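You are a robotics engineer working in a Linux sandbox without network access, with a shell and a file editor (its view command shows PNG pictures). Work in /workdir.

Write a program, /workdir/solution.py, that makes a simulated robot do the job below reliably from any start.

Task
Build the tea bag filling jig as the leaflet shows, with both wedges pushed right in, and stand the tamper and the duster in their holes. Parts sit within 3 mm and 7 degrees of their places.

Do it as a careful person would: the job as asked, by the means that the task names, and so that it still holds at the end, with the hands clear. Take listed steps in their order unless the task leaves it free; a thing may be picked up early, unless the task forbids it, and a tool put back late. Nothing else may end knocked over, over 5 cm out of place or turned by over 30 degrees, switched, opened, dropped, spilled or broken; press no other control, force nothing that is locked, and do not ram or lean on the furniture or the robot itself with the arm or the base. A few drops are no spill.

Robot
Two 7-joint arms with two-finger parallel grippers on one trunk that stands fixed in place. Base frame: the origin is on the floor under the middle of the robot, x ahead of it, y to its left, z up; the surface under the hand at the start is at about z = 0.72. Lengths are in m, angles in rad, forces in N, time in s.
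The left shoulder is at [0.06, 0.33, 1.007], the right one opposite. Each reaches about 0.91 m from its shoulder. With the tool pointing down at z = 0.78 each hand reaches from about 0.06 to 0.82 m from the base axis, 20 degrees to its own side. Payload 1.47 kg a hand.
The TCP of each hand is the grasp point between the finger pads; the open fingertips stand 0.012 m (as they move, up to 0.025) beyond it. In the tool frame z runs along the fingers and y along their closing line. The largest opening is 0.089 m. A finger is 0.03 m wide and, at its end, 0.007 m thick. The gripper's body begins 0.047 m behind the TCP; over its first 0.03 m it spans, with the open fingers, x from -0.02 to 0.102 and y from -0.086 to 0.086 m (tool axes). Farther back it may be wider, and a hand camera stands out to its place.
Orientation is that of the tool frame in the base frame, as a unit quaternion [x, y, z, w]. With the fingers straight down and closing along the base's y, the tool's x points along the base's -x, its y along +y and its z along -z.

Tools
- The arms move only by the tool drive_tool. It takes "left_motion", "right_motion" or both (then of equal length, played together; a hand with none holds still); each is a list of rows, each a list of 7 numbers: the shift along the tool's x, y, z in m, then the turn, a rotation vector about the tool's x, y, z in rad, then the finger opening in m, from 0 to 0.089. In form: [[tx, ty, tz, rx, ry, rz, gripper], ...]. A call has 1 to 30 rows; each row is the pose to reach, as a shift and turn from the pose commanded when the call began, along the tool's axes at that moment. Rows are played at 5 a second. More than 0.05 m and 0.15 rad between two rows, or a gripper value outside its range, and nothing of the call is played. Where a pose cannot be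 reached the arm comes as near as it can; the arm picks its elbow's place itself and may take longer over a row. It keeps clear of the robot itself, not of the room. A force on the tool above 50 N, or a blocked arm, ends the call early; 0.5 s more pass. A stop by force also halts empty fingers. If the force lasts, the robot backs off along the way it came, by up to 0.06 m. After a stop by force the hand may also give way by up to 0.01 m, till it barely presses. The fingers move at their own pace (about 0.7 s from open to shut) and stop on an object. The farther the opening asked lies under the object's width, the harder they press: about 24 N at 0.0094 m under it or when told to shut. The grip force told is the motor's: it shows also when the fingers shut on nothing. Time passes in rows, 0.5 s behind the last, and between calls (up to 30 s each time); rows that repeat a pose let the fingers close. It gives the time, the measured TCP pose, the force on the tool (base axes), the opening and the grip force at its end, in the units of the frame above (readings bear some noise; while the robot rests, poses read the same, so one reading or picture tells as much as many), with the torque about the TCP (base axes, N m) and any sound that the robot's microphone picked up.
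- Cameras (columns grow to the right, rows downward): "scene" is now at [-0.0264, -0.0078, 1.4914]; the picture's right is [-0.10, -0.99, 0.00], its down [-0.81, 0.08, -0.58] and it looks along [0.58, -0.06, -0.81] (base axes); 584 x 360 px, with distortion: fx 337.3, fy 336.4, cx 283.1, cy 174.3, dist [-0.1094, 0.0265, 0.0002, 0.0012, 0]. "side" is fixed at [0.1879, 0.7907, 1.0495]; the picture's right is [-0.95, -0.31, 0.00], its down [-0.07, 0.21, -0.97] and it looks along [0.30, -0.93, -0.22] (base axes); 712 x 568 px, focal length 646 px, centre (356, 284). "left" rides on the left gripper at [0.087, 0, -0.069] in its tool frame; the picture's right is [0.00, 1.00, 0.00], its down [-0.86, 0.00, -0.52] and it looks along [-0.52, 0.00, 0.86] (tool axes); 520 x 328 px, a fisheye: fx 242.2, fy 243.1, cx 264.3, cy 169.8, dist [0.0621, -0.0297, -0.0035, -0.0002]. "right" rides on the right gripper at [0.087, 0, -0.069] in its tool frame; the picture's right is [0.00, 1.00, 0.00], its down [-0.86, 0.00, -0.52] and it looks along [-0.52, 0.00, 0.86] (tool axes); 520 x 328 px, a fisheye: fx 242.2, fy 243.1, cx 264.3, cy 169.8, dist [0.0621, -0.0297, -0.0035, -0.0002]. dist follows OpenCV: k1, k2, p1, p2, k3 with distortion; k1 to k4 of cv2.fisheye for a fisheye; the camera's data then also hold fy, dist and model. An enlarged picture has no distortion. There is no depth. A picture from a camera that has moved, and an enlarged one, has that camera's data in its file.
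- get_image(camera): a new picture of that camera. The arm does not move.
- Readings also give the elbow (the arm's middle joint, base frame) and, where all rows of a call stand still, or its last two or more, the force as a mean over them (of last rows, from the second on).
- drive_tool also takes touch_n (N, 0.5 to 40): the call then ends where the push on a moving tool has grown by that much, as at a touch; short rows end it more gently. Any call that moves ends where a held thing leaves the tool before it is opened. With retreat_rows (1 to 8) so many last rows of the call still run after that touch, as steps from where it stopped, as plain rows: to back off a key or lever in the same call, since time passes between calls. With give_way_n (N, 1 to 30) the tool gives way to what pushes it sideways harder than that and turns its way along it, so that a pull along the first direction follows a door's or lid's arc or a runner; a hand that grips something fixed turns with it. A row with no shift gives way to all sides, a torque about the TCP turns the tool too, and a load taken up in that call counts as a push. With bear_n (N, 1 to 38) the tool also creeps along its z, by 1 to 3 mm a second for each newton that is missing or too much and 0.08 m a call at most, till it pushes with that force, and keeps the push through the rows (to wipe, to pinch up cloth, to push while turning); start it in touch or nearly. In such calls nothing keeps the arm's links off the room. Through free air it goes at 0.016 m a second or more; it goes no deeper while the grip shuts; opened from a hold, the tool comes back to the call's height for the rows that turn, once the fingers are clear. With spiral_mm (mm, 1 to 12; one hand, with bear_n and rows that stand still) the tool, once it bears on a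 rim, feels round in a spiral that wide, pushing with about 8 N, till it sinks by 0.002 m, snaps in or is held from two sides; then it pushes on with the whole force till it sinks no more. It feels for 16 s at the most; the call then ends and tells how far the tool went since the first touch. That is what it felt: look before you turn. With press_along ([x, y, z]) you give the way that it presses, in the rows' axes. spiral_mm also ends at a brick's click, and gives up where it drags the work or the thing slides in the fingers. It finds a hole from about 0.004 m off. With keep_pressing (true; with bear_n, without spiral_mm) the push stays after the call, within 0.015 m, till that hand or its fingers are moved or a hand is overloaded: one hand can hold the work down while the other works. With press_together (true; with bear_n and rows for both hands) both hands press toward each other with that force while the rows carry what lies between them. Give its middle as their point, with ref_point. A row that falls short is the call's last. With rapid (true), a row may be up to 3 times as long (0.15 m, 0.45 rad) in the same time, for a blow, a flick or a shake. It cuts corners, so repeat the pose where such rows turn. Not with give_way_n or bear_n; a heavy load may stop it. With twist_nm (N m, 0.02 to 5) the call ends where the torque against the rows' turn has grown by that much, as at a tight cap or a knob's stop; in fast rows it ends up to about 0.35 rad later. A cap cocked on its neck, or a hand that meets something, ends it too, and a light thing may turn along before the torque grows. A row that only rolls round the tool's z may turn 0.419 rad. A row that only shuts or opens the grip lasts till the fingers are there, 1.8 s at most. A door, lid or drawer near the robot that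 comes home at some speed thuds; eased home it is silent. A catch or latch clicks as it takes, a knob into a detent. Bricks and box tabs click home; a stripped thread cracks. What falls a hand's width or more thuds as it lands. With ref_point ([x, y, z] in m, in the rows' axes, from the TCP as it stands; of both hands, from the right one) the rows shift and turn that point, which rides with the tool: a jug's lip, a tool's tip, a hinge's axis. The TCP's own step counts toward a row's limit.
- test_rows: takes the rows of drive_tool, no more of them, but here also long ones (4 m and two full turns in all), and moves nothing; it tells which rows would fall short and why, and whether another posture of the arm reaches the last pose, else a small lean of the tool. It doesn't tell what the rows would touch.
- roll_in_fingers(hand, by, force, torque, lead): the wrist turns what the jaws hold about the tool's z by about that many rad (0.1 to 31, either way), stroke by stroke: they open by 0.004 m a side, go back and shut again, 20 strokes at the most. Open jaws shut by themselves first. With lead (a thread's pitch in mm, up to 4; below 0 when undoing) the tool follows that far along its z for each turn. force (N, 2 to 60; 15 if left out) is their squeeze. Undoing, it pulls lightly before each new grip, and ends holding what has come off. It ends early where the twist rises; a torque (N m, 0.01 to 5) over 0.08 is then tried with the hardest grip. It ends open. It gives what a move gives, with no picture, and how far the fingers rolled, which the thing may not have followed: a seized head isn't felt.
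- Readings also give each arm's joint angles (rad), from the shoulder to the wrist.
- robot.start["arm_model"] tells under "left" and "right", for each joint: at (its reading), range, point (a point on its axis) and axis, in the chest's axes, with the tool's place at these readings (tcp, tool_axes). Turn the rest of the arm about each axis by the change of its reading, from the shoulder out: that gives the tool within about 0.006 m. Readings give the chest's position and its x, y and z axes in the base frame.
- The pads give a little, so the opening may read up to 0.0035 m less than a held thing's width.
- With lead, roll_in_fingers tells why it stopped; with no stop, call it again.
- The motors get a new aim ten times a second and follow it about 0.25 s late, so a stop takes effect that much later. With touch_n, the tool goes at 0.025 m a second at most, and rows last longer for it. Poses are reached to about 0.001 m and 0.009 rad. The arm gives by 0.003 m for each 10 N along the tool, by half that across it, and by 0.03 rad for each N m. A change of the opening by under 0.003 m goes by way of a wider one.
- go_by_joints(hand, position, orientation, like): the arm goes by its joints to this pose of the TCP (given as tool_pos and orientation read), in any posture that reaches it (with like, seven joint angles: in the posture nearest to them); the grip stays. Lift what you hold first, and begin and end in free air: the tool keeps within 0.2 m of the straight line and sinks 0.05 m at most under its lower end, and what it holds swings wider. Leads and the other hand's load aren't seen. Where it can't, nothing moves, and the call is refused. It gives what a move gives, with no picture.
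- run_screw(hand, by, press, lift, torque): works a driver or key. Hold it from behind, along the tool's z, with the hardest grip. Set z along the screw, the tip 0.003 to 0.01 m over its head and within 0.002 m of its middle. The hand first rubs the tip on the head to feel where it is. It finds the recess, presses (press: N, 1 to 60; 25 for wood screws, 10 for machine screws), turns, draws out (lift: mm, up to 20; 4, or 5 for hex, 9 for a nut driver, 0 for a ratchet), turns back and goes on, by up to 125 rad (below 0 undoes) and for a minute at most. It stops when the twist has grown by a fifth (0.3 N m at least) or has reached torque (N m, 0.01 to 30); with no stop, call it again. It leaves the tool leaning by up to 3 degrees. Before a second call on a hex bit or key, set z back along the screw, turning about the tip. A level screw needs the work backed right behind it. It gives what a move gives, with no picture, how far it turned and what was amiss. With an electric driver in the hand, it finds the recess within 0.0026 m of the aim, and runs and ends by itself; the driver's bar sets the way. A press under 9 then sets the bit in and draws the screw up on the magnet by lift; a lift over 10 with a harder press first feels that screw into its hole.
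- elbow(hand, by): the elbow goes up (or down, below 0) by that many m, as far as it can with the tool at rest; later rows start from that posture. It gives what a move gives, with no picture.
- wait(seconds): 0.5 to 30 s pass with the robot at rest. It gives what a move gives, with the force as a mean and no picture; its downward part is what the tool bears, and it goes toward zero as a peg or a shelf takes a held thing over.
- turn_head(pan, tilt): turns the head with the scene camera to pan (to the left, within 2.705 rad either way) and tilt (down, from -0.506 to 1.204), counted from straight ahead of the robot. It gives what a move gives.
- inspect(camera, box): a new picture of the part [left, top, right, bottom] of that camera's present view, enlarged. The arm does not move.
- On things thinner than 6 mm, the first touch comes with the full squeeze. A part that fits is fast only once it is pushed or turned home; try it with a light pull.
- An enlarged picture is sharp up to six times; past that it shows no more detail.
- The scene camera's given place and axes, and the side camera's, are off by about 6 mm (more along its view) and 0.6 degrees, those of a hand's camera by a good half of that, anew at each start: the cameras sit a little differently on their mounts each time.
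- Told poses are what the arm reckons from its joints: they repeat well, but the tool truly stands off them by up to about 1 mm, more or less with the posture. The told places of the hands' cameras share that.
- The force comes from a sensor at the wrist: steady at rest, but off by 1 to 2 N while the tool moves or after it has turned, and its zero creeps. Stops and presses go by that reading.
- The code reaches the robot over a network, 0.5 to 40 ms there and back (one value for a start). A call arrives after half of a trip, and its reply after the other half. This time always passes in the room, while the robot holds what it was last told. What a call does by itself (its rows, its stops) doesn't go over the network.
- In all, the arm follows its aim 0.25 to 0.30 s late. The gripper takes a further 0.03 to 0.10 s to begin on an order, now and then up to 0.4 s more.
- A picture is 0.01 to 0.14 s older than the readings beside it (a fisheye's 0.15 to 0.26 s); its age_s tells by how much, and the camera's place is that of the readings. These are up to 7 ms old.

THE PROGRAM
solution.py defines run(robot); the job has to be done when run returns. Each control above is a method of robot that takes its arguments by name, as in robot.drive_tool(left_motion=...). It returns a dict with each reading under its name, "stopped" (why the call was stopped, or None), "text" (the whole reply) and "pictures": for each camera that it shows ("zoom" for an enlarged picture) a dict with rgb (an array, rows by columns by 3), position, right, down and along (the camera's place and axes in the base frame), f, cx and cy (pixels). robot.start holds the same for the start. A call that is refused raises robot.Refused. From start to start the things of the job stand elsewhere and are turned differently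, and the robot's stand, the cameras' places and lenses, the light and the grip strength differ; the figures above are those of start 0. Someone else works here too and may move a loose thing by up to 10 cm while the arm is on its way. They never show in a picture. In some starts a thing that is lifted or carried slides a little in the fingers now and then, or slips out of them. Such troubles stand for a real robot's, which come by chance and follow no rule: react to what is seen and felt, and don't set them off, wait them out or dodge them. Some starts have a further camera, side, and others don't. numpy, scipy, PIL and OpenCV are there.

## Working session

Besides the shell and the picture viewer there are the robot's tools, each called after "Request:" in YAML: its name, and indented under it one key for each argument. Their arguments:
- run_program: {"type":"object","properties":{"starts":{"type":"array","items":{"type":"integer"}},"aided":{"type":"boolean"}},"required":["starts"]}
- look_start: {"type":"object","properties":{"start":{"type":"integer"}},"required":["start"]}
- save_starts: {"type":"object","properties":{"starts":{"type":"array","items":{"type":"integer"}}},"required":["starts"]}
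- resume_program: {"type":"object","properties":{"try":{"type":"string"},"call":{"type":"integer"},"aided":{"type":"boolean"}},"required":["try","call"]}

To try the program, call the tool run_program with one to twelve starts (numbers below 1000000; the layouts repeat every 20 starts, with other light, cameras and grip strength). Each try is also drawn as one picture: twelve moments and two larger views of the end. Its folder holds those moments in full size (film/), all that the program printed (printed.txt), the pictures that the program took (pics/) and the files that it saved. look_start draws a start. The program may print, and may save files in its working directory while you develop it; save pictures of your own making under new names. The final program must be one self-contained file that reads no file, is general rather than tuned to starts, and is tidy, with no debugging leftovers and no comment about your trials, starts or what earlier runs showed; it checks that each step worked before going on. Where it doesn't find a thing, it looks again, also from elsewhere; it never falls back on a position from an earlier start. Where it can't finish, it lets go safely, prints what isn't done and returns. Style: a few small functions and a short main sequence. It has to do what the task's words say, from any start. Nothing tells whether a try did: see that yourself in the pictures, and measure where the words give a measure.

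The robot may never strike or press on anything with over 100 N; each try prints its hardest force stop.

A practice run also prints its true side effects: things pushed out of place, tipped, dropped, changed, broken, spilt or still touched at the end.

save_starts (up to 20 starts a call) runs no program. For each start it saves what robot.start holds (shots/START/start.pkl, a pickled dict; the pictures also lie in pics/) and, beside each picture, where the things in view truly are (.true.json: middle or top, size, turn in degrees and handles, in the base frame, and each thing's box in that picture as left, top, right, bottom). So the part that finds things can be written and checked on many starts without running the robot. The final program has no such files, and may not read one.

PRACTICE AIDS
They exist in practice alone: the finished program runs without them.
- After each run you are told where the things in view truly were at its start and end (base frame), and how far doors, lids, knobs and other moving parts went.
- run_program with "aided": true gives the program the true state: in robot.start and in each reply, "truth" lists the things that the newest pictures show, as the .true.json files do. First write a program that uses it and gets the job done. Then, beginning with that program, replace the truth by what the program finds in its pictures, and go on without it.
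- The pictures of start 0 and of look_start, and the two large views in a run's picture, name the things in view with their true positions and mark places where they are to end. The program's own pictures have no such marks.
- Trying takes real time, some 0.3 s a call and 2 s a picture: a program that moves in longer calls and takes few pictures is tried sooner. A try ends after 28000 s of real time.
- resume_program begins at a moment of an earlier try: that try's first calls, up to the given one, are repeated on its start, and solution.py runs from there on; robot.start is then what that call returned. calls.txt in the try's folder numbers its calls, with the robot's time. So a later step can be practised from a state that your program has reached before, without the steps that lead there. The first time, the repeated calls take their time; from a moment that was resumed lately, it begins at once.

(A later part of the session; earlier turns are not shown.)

```bash
cd /workdir; cat src/d_plan.py; cat dev/t40.py
```

```text
# ---------------------------------------------------------------- room for the hand

@dataclass(eq=False)
class Thing:
    kind: str
    pose: np.ndarray

    @property
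    def body(self):
        return SHAPES[self.kind], self.pose

    @property
    def middle(self):
        return carry(self.pose, SHAPES[self.kind].middle)


TABLE_Z = 0.72
TABLE_X, TABLE_Y = (-250, 85), (-460, 440)                 # the working area round the base, in mm
SURROUNDINGS = Shape([block((-900, 600), (-585, -485), (-100, 900)),                       # the wall
                      np.vstack([block((85, 270), (-455, -20), (0,)), block((232, 270), (-455, -20), (275,))]),
                      np.vstack([block((90, 270), (5, 435), (0,)), block((120, 270), (5, 435), (273,))])], step=6)
UNSURVEYED = Shape([block(TABLE_X, TABLE_Y, (0, 150))], step=20)
PARKED = {side: Shape([block((-200, 370), (side * 265, side * 530), (960, 1500))], step=20) for side in (-1, 1)}


def clearance(shape, pose, bodies, limit):
    """The least gap between a shape and the bodies, up to the limit."""
    for other, place in bodies:
        into = inverse(place) @ pose
        middle = carry(into, shape.middle)
        if np.linalg.norm(middle - np.clip(middle, other.low, other.high)) < shape.radius + limit:
            limit = other.gaps(carry(into, shape.skin), limit).min()
            limit = shape.gaps(carry(inverse(into), other.skin), limit).min()
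    return limit


def least_gaps(points, bodies, limit):
    """For each set of points, the least gap to the bodies, up to the limit."""
    low, high = points.reshape(-1, 3).min(axis=0), points.reshape(-1, 3).max(axis=0)
    gaps = np.full(len(points), limit)
    for shape, pose in bodies:
        middle = carry(pose, shape.middle)
        if np.linalg.norm(middle - np.clip(middle, low, high)) < shape.radius + limit:
            gaps = np.minimum(gaps, shape.gaps(carry(inverse(pose), points), limit).min(axis=1))
    return gaps


def link_room(joints, angles, walls):
    """For each posture, the least gap between the arm's links and the walls."""
    return least_gaps(joints.balls(angles), walls, 0.05 + LINK_RADIUS) - LINK_RADIUS


def lowest(shape, pose):
    return carry(pose, shape.corners)[:, 2].min()


@dataclass(eq=False)
class Grip:
    tool: np.ndarray        # the tool's pose in the part's frame
    width: float
    cost: float

    def hand(self, slack):
        return hand_shape(round(min(self.width + slack, 0.089) / MM))


# For each part: the closing axis, the width, a point between the pads, how far the fingertips' corners go past
# that point lengthwise and sideways (all in mm), and a cost that ranks the grips.
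HOLDS = {
    "holder": [(Y, 34, (0, 0, 38), 11, 16, 0), (Y, 34, (0, 0, 43), 7, 16, 0.4), (X, 50, (0, 0, 38), 11, 15, 0.3),
               (X, 50, (0, 0, 43), 7, 15, 0.7), (Y, 34, (0, 0, 25), 5, 8, 1.5), (X, 50, (0, 0, 25), 5, 6, 1.5)],
    "upright": [(X, 14, (0, 0, 104), 14, 16, 0), (X, 14, (0, 0, 116), 10, 16, 0.4), (Y, 26, (0, 0, 113), 12, 16, 0.2),
                (Y, 40, (0, 0, 86), 10, 16, 0.3), (Y, 40, (0, 0, 72), 20, 5, 1), (Y, 40, (0, 0, 45), 20, 5, 1.5),
                (X, 14, (0, 0, 45), 20, 12, 1.5)],
    "bar": [(Y, 54, (x, 0, 6), 4, 16, abs(x) / 25) for x in (*range(-45, 46, 15), -170, -120, 120, 170)],
    "wedge": [(across, 18, (10.5, 0, 9), 6.5, 6.5, abs(across[2])) for across in (Y, -Y, Z, -Z)]
             + [(across, 39, (0, 0, 9), 8, 6.3, 1) for across in (X, -X)],
    "funnel": [(Y, 52, (0, 0, 69), 14, 16, 0), (Y, 16, (0, 0, 22), 14, 8, 1.5)],
    "tamper": [(Y, 22, (0, 0, 83), 12, 16, 0), (Y, 22, (0, 0, 83), 22, 8.5, 0.7), (Y, 14, (0, 0, 42), 16, 6, 1.5)],
    "duster": [(Y, 20, (0, 0, 72), 12, 16, 0), (Y, 18, (0, 0, 40), 16, 6.5, 0.7)],
}
# The parts in the leaflet's order, and how far each goes into its seat.
DEPTHS = {"holder": 16 * MM, "upright": 16 * MM, "bar": 32 * MM, "wedge": 21 * MM, "funnel": COLLAR * MM,
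          "tamper": 16 * MM, "duster": 16 * MM}
LIFTING_COST = 3                             # a grip that costs more is only good for sliding a part
SPINS = {"holder": 2, "upright": 2, "bar": 2, "wedge": 1, "funnel": 24, "tamper": 24, "duster": 24}


def contact(shape, grip):
    """How far up from near the fingertips both pads bear on the part."""
    pad = block(np.arange(-14, 15), (0,), np.arange(-38, -1)) * MM + Z * fingertip(grip.width)
    faces = [carry(grip.tool, pad + Y * side * (grip.width / 2 - 0.2 * MM)) for side in (-1, 1)]
    touching = pad[np.all(shape.gaps(np.array(faces), MM) < 0, axis=0)]
    return pad[:, 2].max() - touching[:, 2].min() if len(touching) > 15 else 0


@lru_cache(None)
def grips(kind):
    """All ways to hold a part: each hold with the fingers leaning about the closing axis."""
    found, shape = [], SHAPES[kind]
    for (across, width, point, deep, wide, cost), side in product(HOLDS[kind], (1, -1)):
        level, down = np.eye(4), -X if across[2] else -Z
        level[:3] = np.column_stack([np.cross(across, down), across, down, np.array(point) * MM])
        for lean in np.arange(0, 181, 10) * DEG:
            cos, sin = np.cos(lean), np.sin(lean)
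            tip = np.array([side * (wide - 16 * abs(cos)), 0, np.sign(cos) * (deep - 16 * sin)]) * MM
            grip = Grip(level @ frame(tip, Y * side * lean) @ frame(-Z * fingertip(width * MM)), width * MM, cost)
            room, bearing = clearance(grip.hand(8 * MM), grip.tool, [(shape, np.eye(4))], 0.01), contact(shape, grip)
            if room > 3 * MM and bearing > 2.5 * MM:
                found.append(replace(grip, cost=cost + 0.5 * max(0, 6 - bearing / MM)))
    return found


def spins(kind):
    """The turns about its own axis that leave a part looking the same."""
    return np.array([frame(turn=Z * 2 * np.pi * k / SPINS[kind]) for k in range(SPINS[kind])])


@dataclass
class Stance:
    """A hand's pose at a part, the part's matching pose, the spare opening of the fingers and the wrist's angle."""
    tool: np.ndarray
    part: np.ndarray
    slack: float
    wrist: float
    cost: float


class Site:
    """The stances that one hand can take at one pose of a part, worked out as they are asked for."""

    def __init__(self, joints, kind, pose, bodies, walls, table, fetching, partners):
        self.joints, self.shape, self.bodies, self.walls = joints, SHAPES[kind], bodies + walls, walls
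        hover = 0 if fetching else DEPTHS[kind] + 0.01
        self.rise, self.eye_height = (0.08, 0.07) if fetching else (hover + 0.04, hover)
        self.slacks, self.wanted = ((0.016, 0.009), 0.012) if fetching else ((0.006, 0.016), 0.006)
        dots = carry(shifted(pose, Z * hover), self.shape.dots)
        self.watched = dots[np.argsort(dots[:, 2])[::1 + len(dots) // 16]]
        self.parts, self.known = pose @ spins(kind), {}
        self.tools = np.array([self.parts @ grip.tool for grip in grips(kind)])
        lean = np.arccos(np.clip(-self.tools[..., 2, 2], -1, 1))
        tried = (lean < 66 * DEG) & (np.abs(self.tools[..., 2, 1]) < 0.7)
        if partners:
            tried &= np.any([np.isfinite(site.costs).any(axis=1, keepdims=True) for site in partners], axis=0)
        for index in np.flatnonzero(tried.any(axis=1)):
            corners = carry(self.tools[index], grips(kind)[index].hand(0).corners)
            tried[index] &= corners[..., 2].min(axis=1) > table + 1.4 * MM
        self.costs, self.angles = np.full(lean.shape, np.inf), np.zeros((*lean.shape, 7))
        if tried.any():
            self.angles[tried], low = joints.solve(self.tools[tried])
            above, high = joints.solve(shifted(self.tools[tried], Z * self.rise))
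            high[np.abs(above - self.angles[tried]).max(axis=1) > 1] = np.inf
            self.costs[tried] = 0.6 * low + 0.3 * high + (lean[tried] / (35 * DEG)) ** 2

    def best(self, index, grip, wrist=None):
        """The cheapest stance with a grip; turning the wrist away from the given angle costs extra."""
        best, costs = Stance(None, None, 0, 0, np.inf), self.costs[index]
        if wrist is not None:
            costs = costs + 5 * self.shape.radius * np.abs(self.angles[index, :, 6] - wrist)
        for k in np.argsort(costs):
            for extra, slack in enumerate(self.slacks):
                cost = costs[k] + 0.6 * extra
                if cost < best.cost:
                    if (index, k, slack) not in self.known:
                        self.known[index, k, slack] = self.crowding(grip.hand(slack), index, k)
                    cost += self.known[index, k, slack]
                if cost < best.cost:
                    best = Stance(self.tools[index, k], self.parts[k], slack, self.angles[index, k, 6], cost)
        return best

    def crowding(self, hand, index, k):
        """A cost for how near the hand and the arm come to things on the way down, and for a poor view."""
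        tool, part = self.tools[index, k], [(self.shape, self.parts[k])]
        room = min(self.wanted, link_room(self.joints, self.angles[index, k][None], self.walls)[0] - 5 * MM)
        for rise in np.array([0, 0.2, 0.45, 1]) * self.rise:
            room = clearance(hand, shifted(tool, Z * rise), self.bodies, room)
            if room < 0.2 * self.wanted or clearance(hand, shifted(tool, Z * rise), part, 2 * MM) < 2 * MM:
                return np.inf
        eye = (tool @ LENS)[:3, 3] + Z * self.eye_height
        near = [(shape, pose) for shape, pose in self.bodies
                if np.linalg.norm(carry(pose, shape.middle) - self.watched[-1]) < shape.radius + 0.1]
        grazing = max(0, 0.6 - unit(eye - self.watched[0])[2])
        return 4 * (1 - room / self.wanted) ** 2 + 4 * hidden(near, self.watched, eye).mean() ** 2 + 10 * grazing


def best_transfer(kind, source, target, lifting):
    """The cheapest grip that suits both sites: cost, grip and the two stances."""
    best = (np.inf, None, None, None)
    floor = np.array([grip.cost for grip in grips(kind)]) + source.costs.min(axis=1) + target.costs.min(axis=1)
    for index in np.argsort(floor):
        if floor[index] >= best[0]:
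            break
        grip = grips(kind)[index]
        if lifting and grip.cost > LIFTING_COST:
            continue
        down = target.best(index, grip)
        up = source.best(index, grip, down.wrist) if np.isfinite(down.cost) else down
        if grip.cost + up.cost + down.cost < best[0]:
            best = (grip.cost + up.cost + down.cost, grip, up, down)
    return best


@lru_cache(None)
def seats(kind):
    """Where the parts of a kind belong, in the base's frame."""
    bar_top, across = FLOOR + SHOULDER + BAR_THICK, Z * np.pi / 2
    places = {"holder": [((ROW_X, y, FLOOR), across) for y in POCKETS_Y],
              "upright": [((ROW_X, y, FLOOR), across) for y in POSTS_Y],
              "bar": [((ROW_X, 0, FLOOR + SHOULDER), across)],
              "wedge": [((ROW_X, y + np.sign(y) * 5.5, bar_top), np.sign(y) * across) for y in POSTS_Y],
              "funnel": [((ROW_X, y, bar_top - COLLAR), 0 * Z) for y in POCKETS_Y],
              **{tool: [((TOOL_X, y, FLOOR), 0 * Z)] for tool, y in TOOLS_Y.items()}}
    return [frame(np.array(place) * MM, turn) for place, turn in places.get(kind, ())]


def sits(kind, pose, seat):
    """Whether a part is in its seat; a wedge counts once its tip has entered the tenon."""
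    change, middle = inverse(seat) @ pose, SHAPES[kind].middle
    shift = carry(change, middle) - middle
    if kind == "wedge":
        shift[0] -= np.clip(shift[0], 0, 13.5 * MM)
    turn = np.abs(turn_of(change @ spins(kind))[:, 2]).min() * (SPINS[kind] <= 2)
    return np.linalg.norm(shift) < 3.5 * MM and change[2, 2] > np.cos(6 * DEG) and turn < 9 * DEG


# The ways in which a part can lie besides standing: the direction in the part that then points down.
FALLEN = {"holder": (X, Y, Z), "upright": (X, Y), "wedge": (X, Y, -Y, Z), "funnel": ((61, 0, -18), Z),
          "tamper": ((74, 0, -4),), "duster": (X,)}


@lru_cache(None)
def rests(kind):
    """The poses in which a part can rest on the plane z = 0, with its middle over the origin; standing first."""
    found = []
    for down in unit(np.array([-Z, *FALLEN.get(kind, ())])):
        pose = frame(turn=np.arccos(-down[2]) * (unit(np.cross(down, -Z)) if abs(down[2]) < 0.99 else Y))
        found.append(shifted(pose, -np.r_[carry(pose, SHAPES[kind].middle)[:2], lowest(SHAPES[kind], pose)]))
    return found



def laid_flat(kind, pose, height):
    """The nearest pose in which a part rests on a level plane at this height."""
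    turned, rest = max(product(pose @ spins(kind), rests(kind)), key=lambda pair: pair[0][2, :3] @ pair[1][2, :3])
    return frame([*carry(pose, SHAPES[kind].middle)[:2], height], Z * turn_of(turned @ inverse(rest))[2]) @ rest
exec(open('/workdir/dev/t22.py').read().split("def case")[0])
for i in map(int,sys.argv[1:]):
    b=bench_of(i)
    for n in range(25):
        step=next(open_steps(b),None)
        if step is None or step[2]=='funnel': break
        kind,seat=step[2:]; plan=next_move(b,kind,seat)
        if plan.cost>3.5:
            f=lambda s:f"cost {s.cost:.1f} lean {np.degrees(np.arccos(-s.tool[2,2])):.0f} camz {s.tool[2,0]:.2f} head {np.degrees(np.arctan2(*s.tool[1::-1,0])):.0f} slack {s.slack} room {1000*clearance(plan.grip.hand(s.slack),s.tool,b.bodies(plan.thing),0.02):.0f}"
            alt=stopover(b,plan.thing,[seat]) if plan.thing.kind==kind!='bar' else None
            print(i,plan.thing.kind,plan.hand.name,f'{plan.cost:.1f} grip {plan.grip.cost:.1f} w{plan.grip.width}','| up',f(plan.up),'| down',f(plan.down),'| alt',alt and round(alt.cost,1),flush=True)
        plan.thing.pose=plan.down.part
```

```bash
cd /workdir; cat src/j_work.py src/k_main.py
```

```text
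# ---------------------------------------------------------------- picking a part up and setting it in

CARRIERS = {"bar": ("base", "upright"), "wedge": ("upright", "bar"), "funnel": ("upright", "bar")}     # else the base
HELD = spread_of((1.2, 1, 1.2), (0.5, 1, 0.5))                          # how a part may sit, in the tool frame
SLID, SLID_FAR = spread_of((4, 1, 4), (0.7, 5, 0.7)), spread_of((6, 1, 9), (0.7, 7, 0.7))
PECKS = MM * np.array([(0, 0, 0)] + [(sign * x, sign * y, 0) for x, y in ((0, 1), (1.3, 0), (0, 2), (1.3, 1), (1.3, -1), (2.5, 0))
                                     for sign in (1, -1)])
WEDGE_ROLLS = [frame(Z * 9 * MM, X * turn * DEG) @ frame(-Z * 9 * MM) for turn in (90, -90, 180)]
PINCHED = 32 * MM                                                       # a tenon with a wedge's head against it
HEAD_END, FINGER_THICK, RIGHT_IN = 19.5 * MM, 6.2 * MM, 1.6 * MM


def around(kind, pose, margin):
    shape = SHAPES[kind]
    return carry(pose, block(*np.c_[shape.low - margin, shape.high + margin]))


def sight_part(bench, hand, thing, pose):
    """Measure where a part lies under the hand."""
    shape, others, spread = SHAPES[thing.kind], bench.bodies(thing), spread_of((3, 3, 0.7), (0.4, 0.4, 3))
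    hand.rest()
    views = [bench.look(hand.name, around(thing.kind, pose, 0.015))]
    match = search(shape, pose, views, spread, others)
    if match.quality < 0.7:
        match = search(shape, match.pose, views, spread_of((5, 5, 1.5), (3, 3, 6)), others, most=4000)
    keep("pick", thing.kind, match.pose, views, hand, bench)  #dev
    log("pick", thing.kind, hand.name, "moved", fmt(inverse(pose) @ match.pose), round(match.quality, 2), round(match.seen, 2))  #dev
    thing.pose = match.pose
    for roll in WEDGE_ROLLS if thing.kind == "wedge" else ():
        rolled = search(shape, match.pose @ roll, views, spread, others)
        if rolled.quality > 0.75 and mark_of(shape, rolled, views, others) > mark_of(shape, match, views, others) + 0.1:
            thing.pose = rolled.pose
            raise Trouble("the wedge lies on another side")
    if match.quality < 0.55:
        bench.things.remove(thing)
        raise Trouble(f"the {thing.kind} is not where it was")


def pick(bench, plan):
    hand, thing = plan.hand, plan.thing
    bench.tried.append(plan.up.tool)
    hand.set_fingers(plan.grip.width + plan.up.slack)
    bench.travel(hand, shifted(plan.up.tool, Z * 0.07))
    sight_part(bench, hand, thing, plan.up.part)
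    tool = thing.pose @ plan.grip.tool
    if hand.steer(tool, touch_n=5) and hand.pose[2, 3] > tool[2, 3] + 3 * MM:
        raise Trouble(f"the fingers met something on the way to the {thing.kind}")
    hand.set_fingers(plan.grip.width - 12 * MM)
    hand.load, hand.grip, hand.grasp = thing, plan.grip, inverse(plan.grip.tool)
    if abs(hand.reading("finger_gap") + MM - plan.grip.width) > 4 * MM:
        raise Trouble(f"the fingers did not close on the {thing.kind}")
    out = way_out(bench, thing, plan.up.part)
    if out.any():
        hand.move(*(shifted(hand.aim, shift + Z * 4 * MM) for shift in (0, out)), speed=0.03, touch_n=6)


@lru_cache(None)
def carrier_shape(kinds):
    return joined([(SHAPES[kind], seat) for kind in kinds for seat in seats(kind) or [np.eye(4)]])


def close_views(bench, hand, thing, pose, seat):
    """Views of a thing near its seat from the hand and the head, their poses corrected by what carries the seat."""
    kinds = CARRIERS.get(thing.kind, ("base",))
    points = np.vstack([around(thing.kind, pose, 0.01), around(thing.kind, seat, 0.03)])
    blockers = bench.bodies(thing, *bench.of_kind(*kinds)) + [(SHAPES[thing.kind], pose)]
    spread = spread_of((1.6, 4 if thing.kind == "wedge" else 1.6, 1.6), (0.2, 0.2, 0.2))
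    hand.rest()
    views = [bench.look(camera, points) for camera in (hand.name, "scene")]
    matches = [search(carrier_shape(kinds), bench.jig, [view], spread, blockers, frame(seat[:3, 3])) for view in views]
    for view, match in zip(views, matches):
        log("  reg", fmt(inverse(frame(seat[:3, 3])) @ match.pose @ inverse(bench.jig) @ frame(seat[:3, 3])), round(match.quality, 2), round(match.seen, 2))  #dev
        if match.quality > 0.5 and match.seen > 0.05:
            view.pose = bench.jig @ inverse(match.pose) @ view.pose
    if max((match.quality for match in matches if match.seen > 0.05), default=1) < 0.5:
        raise Trouble("the jig is not where it was")
    return views


def sight_load(bench, hand, views, tool):
    """Measure how the part sits in the fingers; tool is the hand's pose as the views have it."""
    thing, shape, guess = hand.load, SHAPES[hand.load.kind], tool @ hand.grasp
    match = search(shape, guess, views, HELD, bench.bodies(), tool, most=300)
    overlap = carry(guess, shape.corners)[:, 2].max() - lowest(hand.shape, tool)
    for sunk in (0, *np.arange(0.016, overlap - 0.005, 0.018)):
        if match.quality < 0.88:
            slid = search(shape, shifted(guess, -Z * sunk), views, SLID_FAR if sunk else SLID, bench.bodies(), tool, 4000)
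            if slid.quality > match.quality + 0.09 and slid.seen > 0.7 * match.seen:
                log("  slid", fmt(inverse(tool) @ slid.pose @ inverse(hand.grasp)), round(slid.quality, 2), round(match.quality, 2))  #dev
                match = slid
    keep("held", thing.kind, match.pose, views, hand, bench)  #dev
    log("  held", fmt(inverse(tool) @ match.pose @ inverse(hand.grasp)), round(match.quality, 2), round(match.seen, 2))  #dev
    if match.quality < 0.5 or not hand.holding:
        raise Trouble(f"the {thing.kind} is not seen in the hand")
    hand.grasp = inverse(tool) @ match.pose


def sight_seat(bench, hand, seat):
    """Measure the part in the hand against its seat; gives the seat's pose as the arm reckons it."""
    views = close_views(bench, hand, hand.load, hand.load_pose, seat)
    correction = views[0].pose @ inverse(views[0].told @ bench.mounts[hand.name])
    sight_load(bench, hand, views, correction @ hand.pose)
    log("  vs seat", fmt(inverse(seat) @ correction @ hand.load_pose))  #dev
    return inverse(correction) @ seat


def feel_down(hand, home, clear):
    """Lower the part into its seat, slowly through the mouth, and tell whether it met the floor there."""
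    hand.steer(shifted(home, Z * clear), touch_n=6)
    caught = hand.steer(shifted(home, Z * (clear - 8 * MM)), speed=0.008, touch_n=6)
    landed = not caught and hand.steer(shifted(home, -Z * 8 * MM), speed=0.015, touch_n=6)
    return bool(landed) and hand.pose[2, 3] - home[2, 3] < 6 * MM


def lower_in(bench, hand, seat):
    """Line the part up over its seat and lower it by touch; where it catches, try again a little to the side."""
    kind = hand.load.kind
    clear = DEPTHS[kind] + 3 * MM
    bench.travel(hand, hand.placing(seat, Z * (clear + 0.028)))
    for pecks in (PECKS[:2], PECKS[:7], PECKS):
        hand.steer(hand.placing(sight_seat(bench, hand, seat), Z * (clear + 6 * MM)), touch_n=6)
        home = hand.placing(sight_seat(bench, hand, seat))
        for side in pecks:
            if feel_down(hand, shifted(home, side), clear) and hand.holding:
                return
            short = hand.pose[2, 3] - home[2, 3]
            log("  CAUGHT", kind, round(short * 1000, 1))  #dev
            hand.rise(max(clear - short, 2 * MM), speed=0.04, touch_n=12)
            if not hand.holding:
                raise Trouble(f"the {kind} has slipped out")
            if short < 0:
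                break
    raise Trouble(f"the {kind} does not go in")


def slide_in(bench, hand, seat):
    """Feel for the bar with the wedge, then slide the wedge's tip into the tenon just above it."""
    out = seat[:3, 0]
    clear = out * (DEPTHS["wedge"] + 3 * MM)
    bench.travel(hand, hand.placing(seat, clear + Z * 0.025))
    for _ in range(4):
        hand.steer(hand.placing(sight_seat(bench, hand, seat), clear + Z * 7 * MM), touch_n=3)
        home = hand.placing(sight_seat(bench, hand, seat))
        hand.steer(*(shifted(home, clear + Z * z * MM) for z in (3, -4)), speed=0.01, touch_n=2)
        home[2, 3] = hand.pose[2, 3] + 0.6 * MM
        hand.steer(shifted(home, clear))
        hand.steer(shifted(home, out * 12.5 * MM), speed=0.02, touch_n=3)
        aim = sight_seat(bench, hand, seat)
        if sits("wedge", hand.load_pose, aim):
            return
        log("  CAUGHT wedge", fmt(inverse(aim) @ hand.load_pose))  #dev
        hand.steer(shifted(home, clear), touch_n=6)
    raise Trouble("the wedge does not go in")


def set_down(bench, hand, spot):
    """Put the part in the hand on the table by touch."""
    bench.travel(hand, hand.placing(spot, Z * 0.03))
    hand.rest()
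    sight_load(bench, hand, [bench.look(hand.name, around(hand.load.kind, hand.load_pose, 0.025))], hand.pose)
    if not hand.steer(*(hand.placing(spot, Z * height) for height in (0.008, -0.008)), touch_n=3):
        raise Trouble(f"the {hand.load.kind} does not meet the table")
    if np.abs(hand.load_pose - spot)[:3, 3].max() > 8 * MM:
        raise Trouble(f"the {hand.load.kind} met something on its way down")
    hand.grasp = inverse(hand.pose) @ laid_flat(hand.load.kind, spot, lowest(SHAPES[hand.load.kind], spot))


def release(hand, slack):
    hand.load.pose = hand.load_pose
    hand.set_fingers(hand.grip.width + slack)
    hand.load = None
    hand.rise(0.08, speed=0.08)


def standing_out(wedge, seat):
    return (inverse(seat) @ wedge.pose)[0, 3]


def confirm(bench, hand, thing, seat):
    """See that a part has stayed in its seat."""
    wedge = thing.kind == "wedge"
    guess = seat @ frame(X * standing_out(thing, seat) * wedge)
    views = close_views(bench, hand, thing, guess, seat)
    spread = spread_of((5 if wedge else 1.5, 1.5, 2), (1, 1, 1.5))
    match = search(SHAPES[thing.kind], guess, views, spread, bench.bodies(thing), guess)
    keep("seated", thing.kind, match.pose, views, hand, bench)  #dev
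    log("  seated", fmt(inverse(seat) @ match.pose), round(match.quality, 2), round(match.seen, 2))  #dev
    thing.pose = match.pose
    if match.quality < 0.55 or not sits(thing.kind, thing.pose, seat):
        raise Trouble(f"the {thing.kind} is not in its seat")


def draw_out(bench, things):
    """Draw one of the things into the open, with the shut fingertips pressing lightly on its top."""
    for thing in things:
        plan = drag_plan(bench, thing)
        if plan:
            hand, tool, shift = plan
            log("DRAG", thing.kind, hand.name, fmt(tool), shift)  #dev
            hand.set_fingers(0)
            bench.travel(hand, shifted(tool, Z * 0.05))
            if hand.steer(*(shifted(tool, Z * z) for z in (0.008, -0.008)), touch_n=3) and hand.pose[2, 3] < tool[2, 3] + 0.006:
                hand.move(shifted(hand.aim, shift), speed=0.015, bear_n=4, press_along=(-hand.aim[2, :3]).tolist())
                thing.pose = shifted(thing.pose, shift)
            hand.rise(0.06, speed=0.08)
            return take_stock(bench)
    bench.things = [thing for thing in bench.things if thing not in things]
    raise Trouble(f"there is no way to take hold of a {things[0].kind}")


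def bring(bench, kind, seat):
    """Set a part of this kind into the seat or, if none can be taken there as things stand, make way for one."""
    plan = next_move(bench, kind, seat)
    if plan is None:
        return draw_out(bench, bench.loose(kind))
    hand, thing, goal = plan.hand, plan.thing, plan.down.part
    log("PLAN", kind, thing.kind, hand.name, round(plan.cost, 2), fmt(inverse(bench.jig) @ plan.up.part), fmt(inverse(bench.jig) @ goal))  #dev
    pick(bench, plan)
    if sits(kind, goal, seat):
        (slide_in if kind == "wedge" else lower_in)(bench, hand, goal)
    elif thing.kind == "bar":
        hand.move(shifted(hand.aim, (goal - plan.up.part)[:3, 3]), speed=0.015, touch_n=8)
    else:
        set_down(bench, hand, goal)
    release(hand, plan.down.slack)
    if sits(kind, goal, seat):
        confirm(bench, hand, thing, goal)


def reach_down(bench, seat, opening, offset):
    """Lower the fingers of the handier arm to a wedge's height, closing along it, this far out from its seat."""
    options = []
    for hand, turn, lean in product(bench.hands, np.radians((-90, 90)), np.radians((0, 10, 20, 30))):
        tips = frame(carry(seat, X * offset + Z * (11.5 + 5 * np.tan(lean)) * MM), -Y * lean) @ frame(turn=turn_of(seat))
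        pose = tips @ frame(Z * fingertip(PINCHED), Z * turn) @ POINTING_DOWN
        cost = bench.awkwardness(hand, [shifted(pose, Z * height) for height in (0.04, 0.08)], 0).sum()
        options.append((cost + 0.5 * hand.parked + 2 * lean, hand, pose))
    cost, hand, pose = min(options, key=lambda option: option[0])
    if not np.isfinite(cost):
        raise Trouble("the wedge is out of reach")
    hand.set_fingers(opening)
    bench.travel(hand, shifted(pose, Z * 0.03))
    if hand.steer(pose, touch_n=4):
        raise Trouble("the fingers met something on the way to the wedge")
    return hand, shifted(pose, -seat[:3, 0] * offset)


def pinch_home(bench, wedge, seat):
    """Squeeze the wedge's head against the tenon in small steps, so that the loose frame does not rock."""
    short, middle, out = standing_out(wedge, seat), HEAD_END - PINCHED / 2, seat[:3, 0]
    hand, pose = reach_down(bench, seat, PINCHED + short + 14 * MM, middle + short / 2)
    log("PINCH", hand.name, round(short * 1000, 1))  #dev
    for left in np.linspace(short, 0, 1 + max(1, int(short / 0.0033))):
        hand.opening = PINCHED + left + MM
        hand.steer(shifted(pose, out * (middle + max(left - MM, 0) / 2)), speed=0.005)
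    hand.set_fingers(0)
    hand.rest()
    short, wedge.pose = hand.reading("finger_gap") - PINCHED, seat
    hand.set_fingers(PINCHED + 18 * MM)
    hand.rise(0.06, speed=0.08)
    confirm(bench, hand, wedge, seat)
    if abs(short) > MM:
        raise Trouble("the wedge is not right in")
    wedge.pose = seat @ frame(X * short)


def nudge_home(bench, wedge, seat):
    """Push a wedge that has crept out back with the shut fingers; the funnels leave no room to pinch it."""
    home, out = HEAD_END + FINGER_THICK, seat[:3, 0]
    hand, pose = reach_down(bench, seat, 0, home + standing_out(wedge, seat) + 6 * MM)
    log("NUDGE", hand.name, round(standing_out(wedge, seat) * 1000, 1))  #dev
    hand.steer(shifted(pose, out * home), speed=0.005, touch_n=4)
    hand.steer(shifted(pose, out * (home + 6 * MM)))
    hand.rise(0.06, speed=0.08)
    wedge.pose = seat
    confirm(bench, hand, wedge, seat)
    if standing_out(wedge, seat) > RIGHT_IN:
        raise Trouble("the wedge is not right in")


# ---------------------------------------------------------------- the job

SETBACKS, STEPS = 12, 60                     # the most that the program goes through


def open_steps(bench):
    """What is still to do, in the leaflet's order: a name, a function and its arguments."""
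    for kind in DEPTHS:
        places = [bench.jig @ seat for seat in seats(kind)]
        things = [next((thing for thing in bench.of_kind(kind) if sits(kind, thing.pose, seat)), None) for seat in places]
        for thing, seat in zip(things, places):
            if thing is None:
                yield f"{kind} to be set in", bring, kind, seat
        for thing, seat in zip(things, places):
            if thing and kind == "wedge" and standing_out(thing, seat) > RIGHT_IN:
                crowded = any(np.linalg.norm(other.middle - thing.middle) < 0.08 for other in bench.of_kind("funnel"))
                yield "wedge to be pushed right in", nudge_home if crowded else pinch_home, thing, seat


def put_aside(bench, hand):
    """Set the part in the hand down on a free spot, in a way that the present grip allows."""
    thing = hand.load
    poses = [spot for rest, place in product(rests(thing.kind), free_places(bench, thing, 3))
             for spot in spots(bench, thing, place, rest)]
    tools = [hand.placing(pose, Z * 0.03) for pose in poses]
    costs = bench.awkwardness(hand, tools, 0.02) + [10 * (1 + tool[2, 2]) for tool in tools] if poses else [np.inf]
    set_down(bench, hand, poses[np.argmin(costs)] if np.isfinite(np.min(costs)) else thing.pose)


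def free_hands(bench):
    """Leave nothing in the hands, and lift them clear."""
    for hand in bench.hands:
        if hand.holding and not attempt(put_aside, bench, hand) and hand.holding:
            hand.rise(-0.2, touch_n=3)
        if hand.load:
            release(hand, 10 * MM)


def build(bench):
    """Work through the leaflet, taking stock after each setback and once the last part is in."""
    setbacks, checked = 0, False
    for _ in range(STEPS):
        name, action, *arguments = next(open_steps(bench), (None, None))
        if (action is None and checked) or setbacks == SETBACKS or (action is bring and not bench.loose(arguments[0])):
            break
        if action: snapshot(bench, name.split()[0])  #dev
        checked = action is None or (checked and action is not bring)
        if action is None or not attempt(action, bench, *arguments):
            setbacks += action is not None
            free_hands(bench)
            attempt(take_stock, bench)


def run(robot):
    robot = Spy(robot)  #dev
    bench = Bench(robot)
    if "STATE" in globals(): bench = restore(robot, STATE)  #dev
    if bench.surveyed or attempt(survey, bench):
        build(bench)
        for hand in bench.hands:
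            attempt(bench.park, hand)
    undone = [step[0] for step in open_steps(bench)] if bench.things else ["everything"]
    print("Not done: " + ", ".join(undone) + "." if undone else "The jig is built.")
```

```bash
cd /workdir; cat src/c_arm.py src/e_hand.py src/f_bench.py src/g_survey.py
```

```text
# ---------------------------------------------------------------- the arms' joints

LINK_RADIUS = 0.05


class Joints:
    """Kinematics of one arm, for many postures at once; solutions leave the third joint as it is."""

    def __init__(self, model, chest):
        self.points, self.axes = np.array(model["point"]) + chest, unit(np.array(model["axis"]))
        self.zero, self.limits = np.array(model["at"]), np.array(model["range"])
        self.tool = np.eye(4)
        self.tool[:3] = np.column_stack([*model["tool_axes"], np.array(model["tcp"]) + chest])
        self.side = np.sign(self.points[0, 1])

    def forward(self, angles):
        """Tool poses, and the points and directions of the joints' axes."""
        pose, points, axes = np.tile(np.eye(4), (len(angles), 1, 1)), [], []
        for point, axis, turn in zip(self.points, self.axes, (angles - self.zero).T):
            points.append(pose[:, :3, :3] @ point + pose[:, :3, 3])
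            axes.append(pose[:, :3, :3] @ axis)
            turns = Rotation.from_rotvec(turn[:, None] * axis).as_matrix()
            pose = pose @ poses_of(turns, point - turns @ point)
        return pose @ self.tool, np.stack(points, 1), np.stack(axes, 1)

    def seeds(self, poses):
        """Rough angles for the poses, with the elbow upright."""
        angles = np.tile([0, 0, 0, 1.6, 0, 1.4, 0.0], (len(poses), 1))
        out = poses[:, :3, 3] - 0.2 * poses[:, :3, 2] - self.points[0]
        angles[:, 0] = -self.side * np.arctan2(out[:, 1], out[:, 0])
        now, _, axes = self.forward(angles)
        angles[:, 6] = np.arctan2(np.sum(np.cross(now[:, :3, 1], poses[:, :3, 1]) * axes[:, 6], axis=1),
                                  np.sum(now[:, :3, 1] * poses[:, :3, 1], axis=1))
        return angles

    def solve(self, poses, seed=None):
        """Joint angles for the poses, and how awkward each is (infinite where it is out of reach)."""
        angles, free = self.seeds(poses) if seed is None else np.tile(seed, (len(poses), 1)), [0, 1, 3, 4, 5, 6]
        for _ in range(22):
            now, points, axes = self.forward(angles)
            error = np.c_[poses[:, :3, 3] - now[:, :3, 3], 0.3 * turn_of(poses @ inverse(now))]
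            slopes = np.concatenate([np.cross(axes, now[:, None, :3, 3] - points), 0.3 * axes], axis=2)[:, free]
            step = np.linalg.solve(slopes @ slopes.transpose(0, 2, 1) + 2e-4 * np.eye(6), slopes @ error[..., None])
            angles[:, free] += step[..., 0] * np.minimum(1, 0.35 / (np.abs(step).max(axis=1) + 1e-9))
        angles[:, 6] = (angles[:, 6] + np.pi) % (2 * np.pi) - np.pi
        room = np.minimum(angles - self.limits[:, 0], self.limits[:, 1] - angles)
        slack = np.c_[room[:, 6] - 0.15, room[:, 3] - 0.1, angles[:, 3] - 0.75, angles[:, 5] - 0.2,
                      1.9 - np.abs(angles[:, 4])]
        reached = (np.linalg.norm(error, axis=1) < 2 * MM) & (slack.min(axis=1) > 0)
        awkward = np.sum(np.maximum(0, 1 - slack / 0.4) ** 2, axis=1) + 2 * np.maximum(0, angles[:, 0] - 0.6)
        return angles, np.where(reached, awkward, np.inf)

    def balls(self, angles):
        """Centres of balls of radius LINK_RADIUS that cover the links."""
        _, points, axes = self.forward(angles)
        shoulder, elbow, wrist, flange = (points[:, k] for k in (1, 3, 4, 6))
        bend = wrist + axes[:, 4] * np.sum((elbow - wrist) * axes[:, 4], axis=1, keepdims=True)
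        centres = [a + (b - a) * t for a, b in ((shoulder, elbow), (bend, wrist)) for t in np.linspace(0.1, 1, 6)]
        above = axes[:, 6] * np.sum((wrist - flange) * axes[:, 6], axis=1, keepdims=True)
        centres += [elbow + 0.085 * self.side * axes[:, 3], bend + 0.04 * self.side * axes[:, 3],
                    wrist - 0.05 * self.side * axes[:, 5], flange + 0.6 * above, flange + 1.1 * above]
        return np.stack(centres, 1)

# ---------------------------------------------------------------- driving a hand

POINTING_DOWN = frame(turn=Y * np.pi)
LENS = frame((0.087, 0, -0.069), Y * -0.544) @ frame(turn=Z * np.pi / 2)      # a hand's camera in its tool frame
WIDE_OPEN = 0.089


class Hand:
    """One arm with its gripper and camera.  aim is the commanded pose; grasp is the load's pose in the tool."""

    def __init__(self, robot, name, readings):
        self.robot, self.name, self.readings = robot, name, readings
        self.joints = Joints(robot.start["arm_model"][name], np.array(robot.start["chest position"]))
        self.side = int(self.joints.side)
        self.aim, self.opening = self.pose, WIDE_OPEN
        self.load = self.grasp = self.grip = None
        self.parked = False

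    def reading(self, name):
        return np.array(self.readings[f"{self.name}_{name}"], float)

    @property
    def pose(self):
        return frame(self.reading("tool_pos"), Rotation.from_quat(self.reading("orientation")).as_rotvec())

    @property
    def load_pose(self):
        return self.pose @ self.grasp

    @property
    def shape(self):
        return hand_shape(int(np.clip(round(self.reading("finger_gap") / MM), 0, 89)))

    @property
    def holding(self):
        return self.load is not None and self.reading("finger_gap") > self.opening + 2 * MM

    def placing(self, pose, shift=(0, 0, 0)):
        """The tool's pose that brings the load to a pose, shifted."""
        return shifted(pose, shift) @ inverse(self.grasp)

    def call(self, control, aim=None, **arguments):
        """Use one of the robot's controls; tells why it stopped early, if it did."""
        reply = getattr(self.robot, control)(**arguments)
        self.readings.update(reply)
        self.aim = self.pose if reply["stopped"] else self.aim if aim is None else aim
        return reply["stopped"]

    def move(self, *targets, speed=0.12, **options):
        """Go straight to a pose, or to several in turn."""
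        steps = [np.zeros(6)]
        for target in targets:
            change = inverse(self.aim) @ target
            step = np.r_[change[:3, 3], turn_of(change)]
            count = max(np.linalg.norm((step - steps[-1])[:3]) / speed / 0.2, np.linalg.norm((step - steps[-1])[3:]) / 0.08)
            steps += list(np.linspace(steps[-1], step, 1 + int(np.clip(np.ceil(count), 1, 30 // len(targets))))[1:])
        rows = [[*step.tolist(), self.opening] for step in steps[1:]]
        return self.call("drive_tool", targets[-1], **{f"{self.name}_motion": rows}, **options)

    def rise(self, height, **options):
        return self.move(shifted(self.aim, Z * height), **options)

    def steer(self, *targets, **options):
        """Move so that the measured pose, rather than the commanded one, comes to the targets."""
        lag = inverse(self.pose) @ self.aim
        return self.move(*(target @ lag for target in targets), **options)

    def swing(self, target, angles):
        """Go to a pose by the joints or, where that is refused, along the same path by rows."""
        try:
            return self.call("go_by_joints", target, hand=self.name, position=target[:3, 3].tolist(), like=angles.tolist(),
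                             orientation=Rotation.from_matrix(target[:3, :3]).as_quat().tolist())
        except self.robot.Refused:
            path = self.joints.forward(np.linspace(self.reading("joint angles"), angles, 13))[0]
            stops = (self.move(*poses, speed=0.15) for poses in np.split(path[1:], 4))
            return next(filter(None, stops), None) or self.move(target)

    def rest(self, seconds=0.5):
        self.call("wait", seconds=seconds)

    def set_fingers(self, opening):
        self.opening = float(np.clip(opening, 0, WIDE_OPEN))
        self.call("drive_tool", **{f"{self.name}_motion": [[0, 0, 0, 0, 0, 0, self.opening]] * 3})

# ---------------------------------------------------------------- the bench: what is known, and getting about

class Bench:
    """The two hands and all things on the table.  jig is the base's pose; table is where it stood at first."""

    def __init__(self, robot):
        self.robot, self.readings = robot, dict(robot.start)
        self.hands = [Hand(robot, name, self.readings) for name in ("right", "left")]
        self.jig = self.table = None
        self.things, self.surveyed, self.at_first, self.tried = [], False, None, []
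        self.mounts = {camera: np.eye(4) for camera in ("scene", "right", "left")}
        self.head, self.sightings = None, []

    def enlarge(self, camera, box):
        picture = self.robot.inspect(camera=camera, box=[int(v) for v in box])["pictures"]["zoom"]
        balls = np.vstack([hand.joints.balls(hand.reading("joint angles")[None])[0] for hand in self.hands])
        return View(picture, self.mounts[camera]).mask([(hand.shape, hand.pose) for hand in self.hands], balls)

    def look(self, camera, points):
        """An enlarged picture of the points."""
        lens = self.robot.start["pictures"][camera]
        poses = {"scene": self.head, **{hand.name: hand.pose @ LENS for hand in self.hands}}
        local = carry(inverse(poses[camera] @ self.mounts[camera]), points)
        radius = np.arctan2(np.linalg.norm(local[:, :2], axis=1), local[:, 2])[:, None]
        radius = np.tan(np.minimum(radius, 1)) if camera == "scene" else radius
        pixels = lens["f"] * unit(local[:, :2]) * radius * (1 + lens["dist"][0] * radius ** 2) + (lens["cx"], lens["cy"])
        size, edge = np.array(lens["rgb"].shape[1::-1]), np.array([0 if camera == "scene" else 70, 0])
        low, high = np.maximum(pixels.min(axis=0) - 6, edge), np.minimum(pixels.max(axis=0) + 6, size - edge)
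        middle = np.clip((low + high) / 2, 30, size - 30)
        return self.enlarge(camera, np.r_[np.minimum(low, middle - 30), np.maximum(high, middle + 30)])

    def of_kind(self, *kinds):
        return [thing for thing in self.things if thing.kind in kinds]

    def missing(self, *kinds):
        return any(len(self.of_kind(kind)) < LOOKS[kind][0] for kind in kinds)

    def seated(self, thing):
        return any(sits(thing.kind, thing.pose, self.jig @ seat) for seat in seats(thing.kind))

    def loose(self, *kinds):
        return [thing for thing in self.of_kind(*kinds) if not self.seated(thing)]

    def bodies(self, *but):
        """All that stands on the table, without the things named and those in a hand."""
        held = [hand.load for hand in self.hands]
        found = [thing.body for thing in self.things if thing not in but and thing not in held]
        return found if self.surveyed else found + [(UNSURVEYED, self.table)]

    def walls(self, hand):
        return [(SURROUNDINGS, self.table), (PARKED[-hand.side], np.eye(4))]

    def room(self, hand, poses, angles):
        """For each posture: the gap of hand and load to the things on the table, and of the whole arm to the walls."""
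        dots = np.vstack([hand.shape.dots] + ([carry(hand.grasp, SHAPES[hand.load.kind].dots)] if hand.load else []))
        dots, walls = carry(poses, dots), self.walls(hand)
        return (np.minimum(least_gaps(dots, self.bodies(), 0.04), dots[..., 2].min(axis=1) - self.jig[2, 3]),
                np.minimum(least_gaps(dots, walls, 0.04), link_room(hand.joints, angles, walls)))

    def lifts(self, hand, pose, seed=None):
        """Some poses in free air straight above a pose, with their joint angles."""
        poses = np.array([shifted(pose, Z * height) for height in np.arange(0, 0.25, 0.02)])
        angles, costs = hand.joints.solve(poses, seed)
        if seed is not None:
            angles[0], costs[0] = seed, 0
        free = np.isfinite(costs) & (self.room(hand, poses, angles)[0] > 0.024)
        return list(zip(poses[free], angles[free]))[:7:2]

    def shortfall(self, hand, postures):
        """By how much the arm comes nearer to things than wanted while its joints run through the postures."""
        path = np.vstack([np.linspace(a, b, 2 + int(np.max(np.abs(b - a) * (30, 30, 20, 30, 15, 15, 6))))
                          for a, b in zip(postures, postures[1:])])
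        poses, share = hand.joints.forward(path)[0], np.linspace(0, 1, len(path))
        if poses[:, 2, 3].min() < poses[[0, -1], 2, 3].min() - 0.04:
            return np.inf
        table, walls = self.room(hand, poses, path)
        ends = np.minimum(walls[0] + 0.05 * share, walls[-1] + 0.05 * (1 - share))
        if table.min() < 0.014 or walls.min() < min(0.005, ends.min() - 0.003):
            return np.inf
        return max(0, np.max(np.minimum(ends, 0.025) - walls), 0.02 - table.min())

    def route(self, hand, goal):
        """A way to a pose: up, across by the joints (if need be with a detour), and down."""
        pairs = list(product(self.lifts(hand, hand.aim, hand.reading("joint angles")), self.lifts(hand, goal)))
        pairs.sort(key=lambda pair: pair[0][0][2, 3] + pair[1][0][2, 3])
        chance, best = np.random.default_rng(0), (np.inf, None)
        for trial in range(200 if pairs else 0):
            route = list(pairs[trial % len(pairs)])
            if trial >= len(pairs):
                via = route[0][1] + (route[1][1] - route[0][1]) * chance.uniform(0, 1, 7)
                via += chance.normal(0, 0.2, 7) * (1, 1, 0, 1, 0, 0, 0)
                route.insert(1, (hand.joints.forward(via[None])[0][0], via))
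                climb = route[1][0][2, 3] - max(route[0][0][2, 3], route[2][0][2, 3])
                if climb > trial * MM or not np.isfinite(hand.joints.solve(route[1][0][None], via)[1][0]):
                    continue
            best = min(best, (self.shortfall(hand, [angles for _, angles in route]), route), key=lambda b: b[0])
            if best[0] <= 0.0002 * max(5, trial - len(pairs)):
                break
        if best[1] is None:
            raise Trouble(f"the {hand.name} hand has no free way")
        return best[1]

    def go(self, hand, goal):
        route, hand.parked = self.route(hand, goal), False
        stop = route[0][0][2, 3] > hand.aim[2, 3] + MM and hand.move(route[0][0], speed=0.15)
        for pose, angles in route[1:]:
            stop = stop or hand.swing(pose, angles)
        if route[-1][0][2, 3] > goal[2, 3] + MM:
            stop = stop or (hand.move(goal, touch_n=8) if hand.load else hand.move(goal))
        if stop:
            raise Trouble(f"the {hand.name} hand was stopped on its way ({stop})")
        if np.abs(hand.pose - goal).max() > 0.03:
            raise Trouble(f"the {hand.name} hand did not get to its goal")

    def travel(self, hand, goal):
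        """Bring a hand to a pose in free air, with the other one out of the way."""
        for other in self.hands:
            if other is not hand:
                self.park(other)
        self.go(hand, goal)

    def park(self, hand):
        if not hand.parked:
            y = 0.38 if hand.side > 0 else np.clip(self.table[1, 3] - 0.36, -0.44, -0.37)
            self.go(hand, frame((0.26, y, 1.06), Z * np.pi) @ POINTING_DOWN)
            hand.parked = True

    def awkwardness(self, hand, poses, gap):
        """How awkward each pose is; infinite where it is out of reach or leaves less than the gap to things."""
        angles, costs = hand.joints.solve(np.array(poses))
        table, walls = self.room(hand, np.array(poses), angles)
        return np.where((table > gap) & (walls > 0.015), costs, np.inf)

    def vantage(self, hand, target, heading, distance):
        """A free pose from which the hand's camera looks at the target, about along the heading."""
        options = []
        for swerve, pitch, scale in product((0, -20, 20, -45, 45), (65, 55, 75, 45), (1, 0.85, 1.15)):
            pose = frame(turn=Z * (heading + swerve * DEG)) @ frame(turn=Y * (pitch - 59) * DEG) @ POINTING_DOWN
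            pose = shifted(pose, target - carry(pose @ LENS, Z * distance * scale))
            options.append((pose, abs(swerve) / 40 + abs(pitch - 65) / 30 + 3 * abs(scale - 1)))
        costs = self.awkwardness(hand, [pose for pose, _ in options], 0.035) + [cost for _, cost in options]
        return options[costs.argmin()][0] if np.isfinite(costs.min()) else None

# ---------------------------------------------------------------- pictures of the table

def outline(pose, xs, ys, zs):
    return carry(pose, block(xs, ys, zs) * MM)


def find_base(bench):
    """The jig's rough pose from the head's camera."""
    shape = SHAPES["base"]
    height, width = bench.robot.start["pictures"]["scene"]["rgb"].shape[:2]
    for pan, tilt in ((-0.15, 0.95), (-0.4, 0.9), (0.15, 0.9)):
        bench.hands[0].call("turn_head", pan=pan, tilt=tilt)
        bench.hands[0].rest()
        view = bench.enlarge("scene", (0.25 * width, 0.15 * height, 0.75 * width, 0.75 * height))
        match = search(shape, frame((0.6, -0.05, TABLE_Z)), [view], spread_of((130, 130, 1), (0.1, 0.1, 1)), most=5000)
        match = search(shape, match.pose, [view], spread_of((6, 6, 0.5), (0.1, 0.1, 4)))
        if match.quality > 0.55:
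            bench.head = view.told
            return match.pose
    raise Trouble("the jig's base is not to be seen")


def calibrate(bench, camera, view):
    """With one more view of the base, work out anew the jig's pose and how the cameras sit on their mounts."""
    shape = SHAPES["base"]
    far = 5 if any(name == camera != "scene" for name, *_ in bench.sightings) else 18
    match = search(shape, bench.jig, [view], spread_of((far, far, far / 2), (0.4, 0.4, 0.5)), most=3000)
    if DEBUG: print(camera, round(match.quality, 2), round(match.seen, 2), fmt(match.pose))  #dev
    if match.quality < 0.65 or match.seen < 0.25:
        return
    index = view.visible(shape, match.pose)
    pixels, normals, _ = view.trace(carry(match.pose, shape.points[index]), shape.tangents[index] @ match.pose[:3, :3].T)
    offsets, clear = edge_offsets(view, pixels, normals, 1.5)
    weights = np.sqrt(50 * clear / len(index)) / (1 + (2 * offsets) ** 2)
    bench.sightings.append((camera, view, shape.points[index], pixels + offsets[:, None] * normals,
                            normals * weights[:, None]))
    spreads = np.ravel([np.repeat((3 * MM, 0.35 * DEG), 3) * (2 if name == "scene" else 1) for name in bench.mounts])

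    def unpack(values):
        mounts = [frame(v[:3], v[3:]) for v in values[4:].reshape(-1, 6)]
        return frame(values[:3], Z * values[3]), dict(zip(bench.mounts, mounts))

    def errors(values):
        jig, mounts = unpack(values)
        misses = [values[4:] / spreads, [(values[2] - TABLE_Z) / MM]]
        for name, seen, points, edges, across in bench.sightings:
            seen.pose = seen.told @ mounts[name]
            misses.append(np.sum((seen.project(carry(jig, points)) - edges) * across, axis=1))
        return np.concatenate(misses)

    bench.jig, bench.mounts = unpack(least_squares(errors, np.r_[bench.jig[:3, 3], 0, 0 * spreads], x_scale=0.01).x)
    bench.table = bench.jig


# Where the left hand's camera looks (the right one's mirrors it): heading, distance, target and width of the picture.
VANTAGES = ((15, 450, (-80, 220), (20, 440)), (90, 450, (-80, 250), (0, 440)), (90, 300, (0, -40), (-180, 180)),
            (-90, 300, (0, 40), (-180, 180)), (-80, 450, (-80, 170), (-160, 400)))


def table_pictures(bench, swerve=0):
    """Pictures of the table, each with its camera: from the head, and from each hand in several directions."""
    bench.surveyed = False
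    for hand in bench.hands[::-1]:
        bench.park(hand)
        if hand.opening < WIDE_OPEN:
            hand.set_fingers(WIDE_OPEN)
    for y in (-290, 0, 270):
        yield "scene", bench.look("scene", outline(bench.table, TABLE_X, (y - 180, y + 180), (0, 150)))
    for hand, (heading, distance, (x, y), ys) in product(bench.hands[::-1], VANTAGES):
        target = carry(bench.table, np.array([x, hand.side * y, 0]) * MM)
        pose = bench.vantage(hand, target, hand.side * (heading + swerve) * DEG, distance * MM)
        if pose is not None and attempt(bench.travel, hand, pose):
            hand.rest()
            yield hand.name, bench.look(hand.name, outline(bench.table, TABLE_X, hand.side * np.array(ys), (0, 100)))
    bench.surveyed = True


def first_views(bench):
    """Find the base, calibrate the cameras on it, and return views of the whole table."""
    bench.jig = bench.table = find_base(bench)
    for camera in bench.mounts:
        calibrate(bench, camera, bench.look(camera, carry(bench.jig, SHAPES["base"].corners * 1.2)))
    pictures = []
    for camera, view in table_pictures(bench):
        calibrate(bench, camera, view)
        pictures.append((camera, view))
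    for camera, view in pictures:
        view.pose = view.told @ bench.mounts[camera]
    return [view for _, view in pictures]
```

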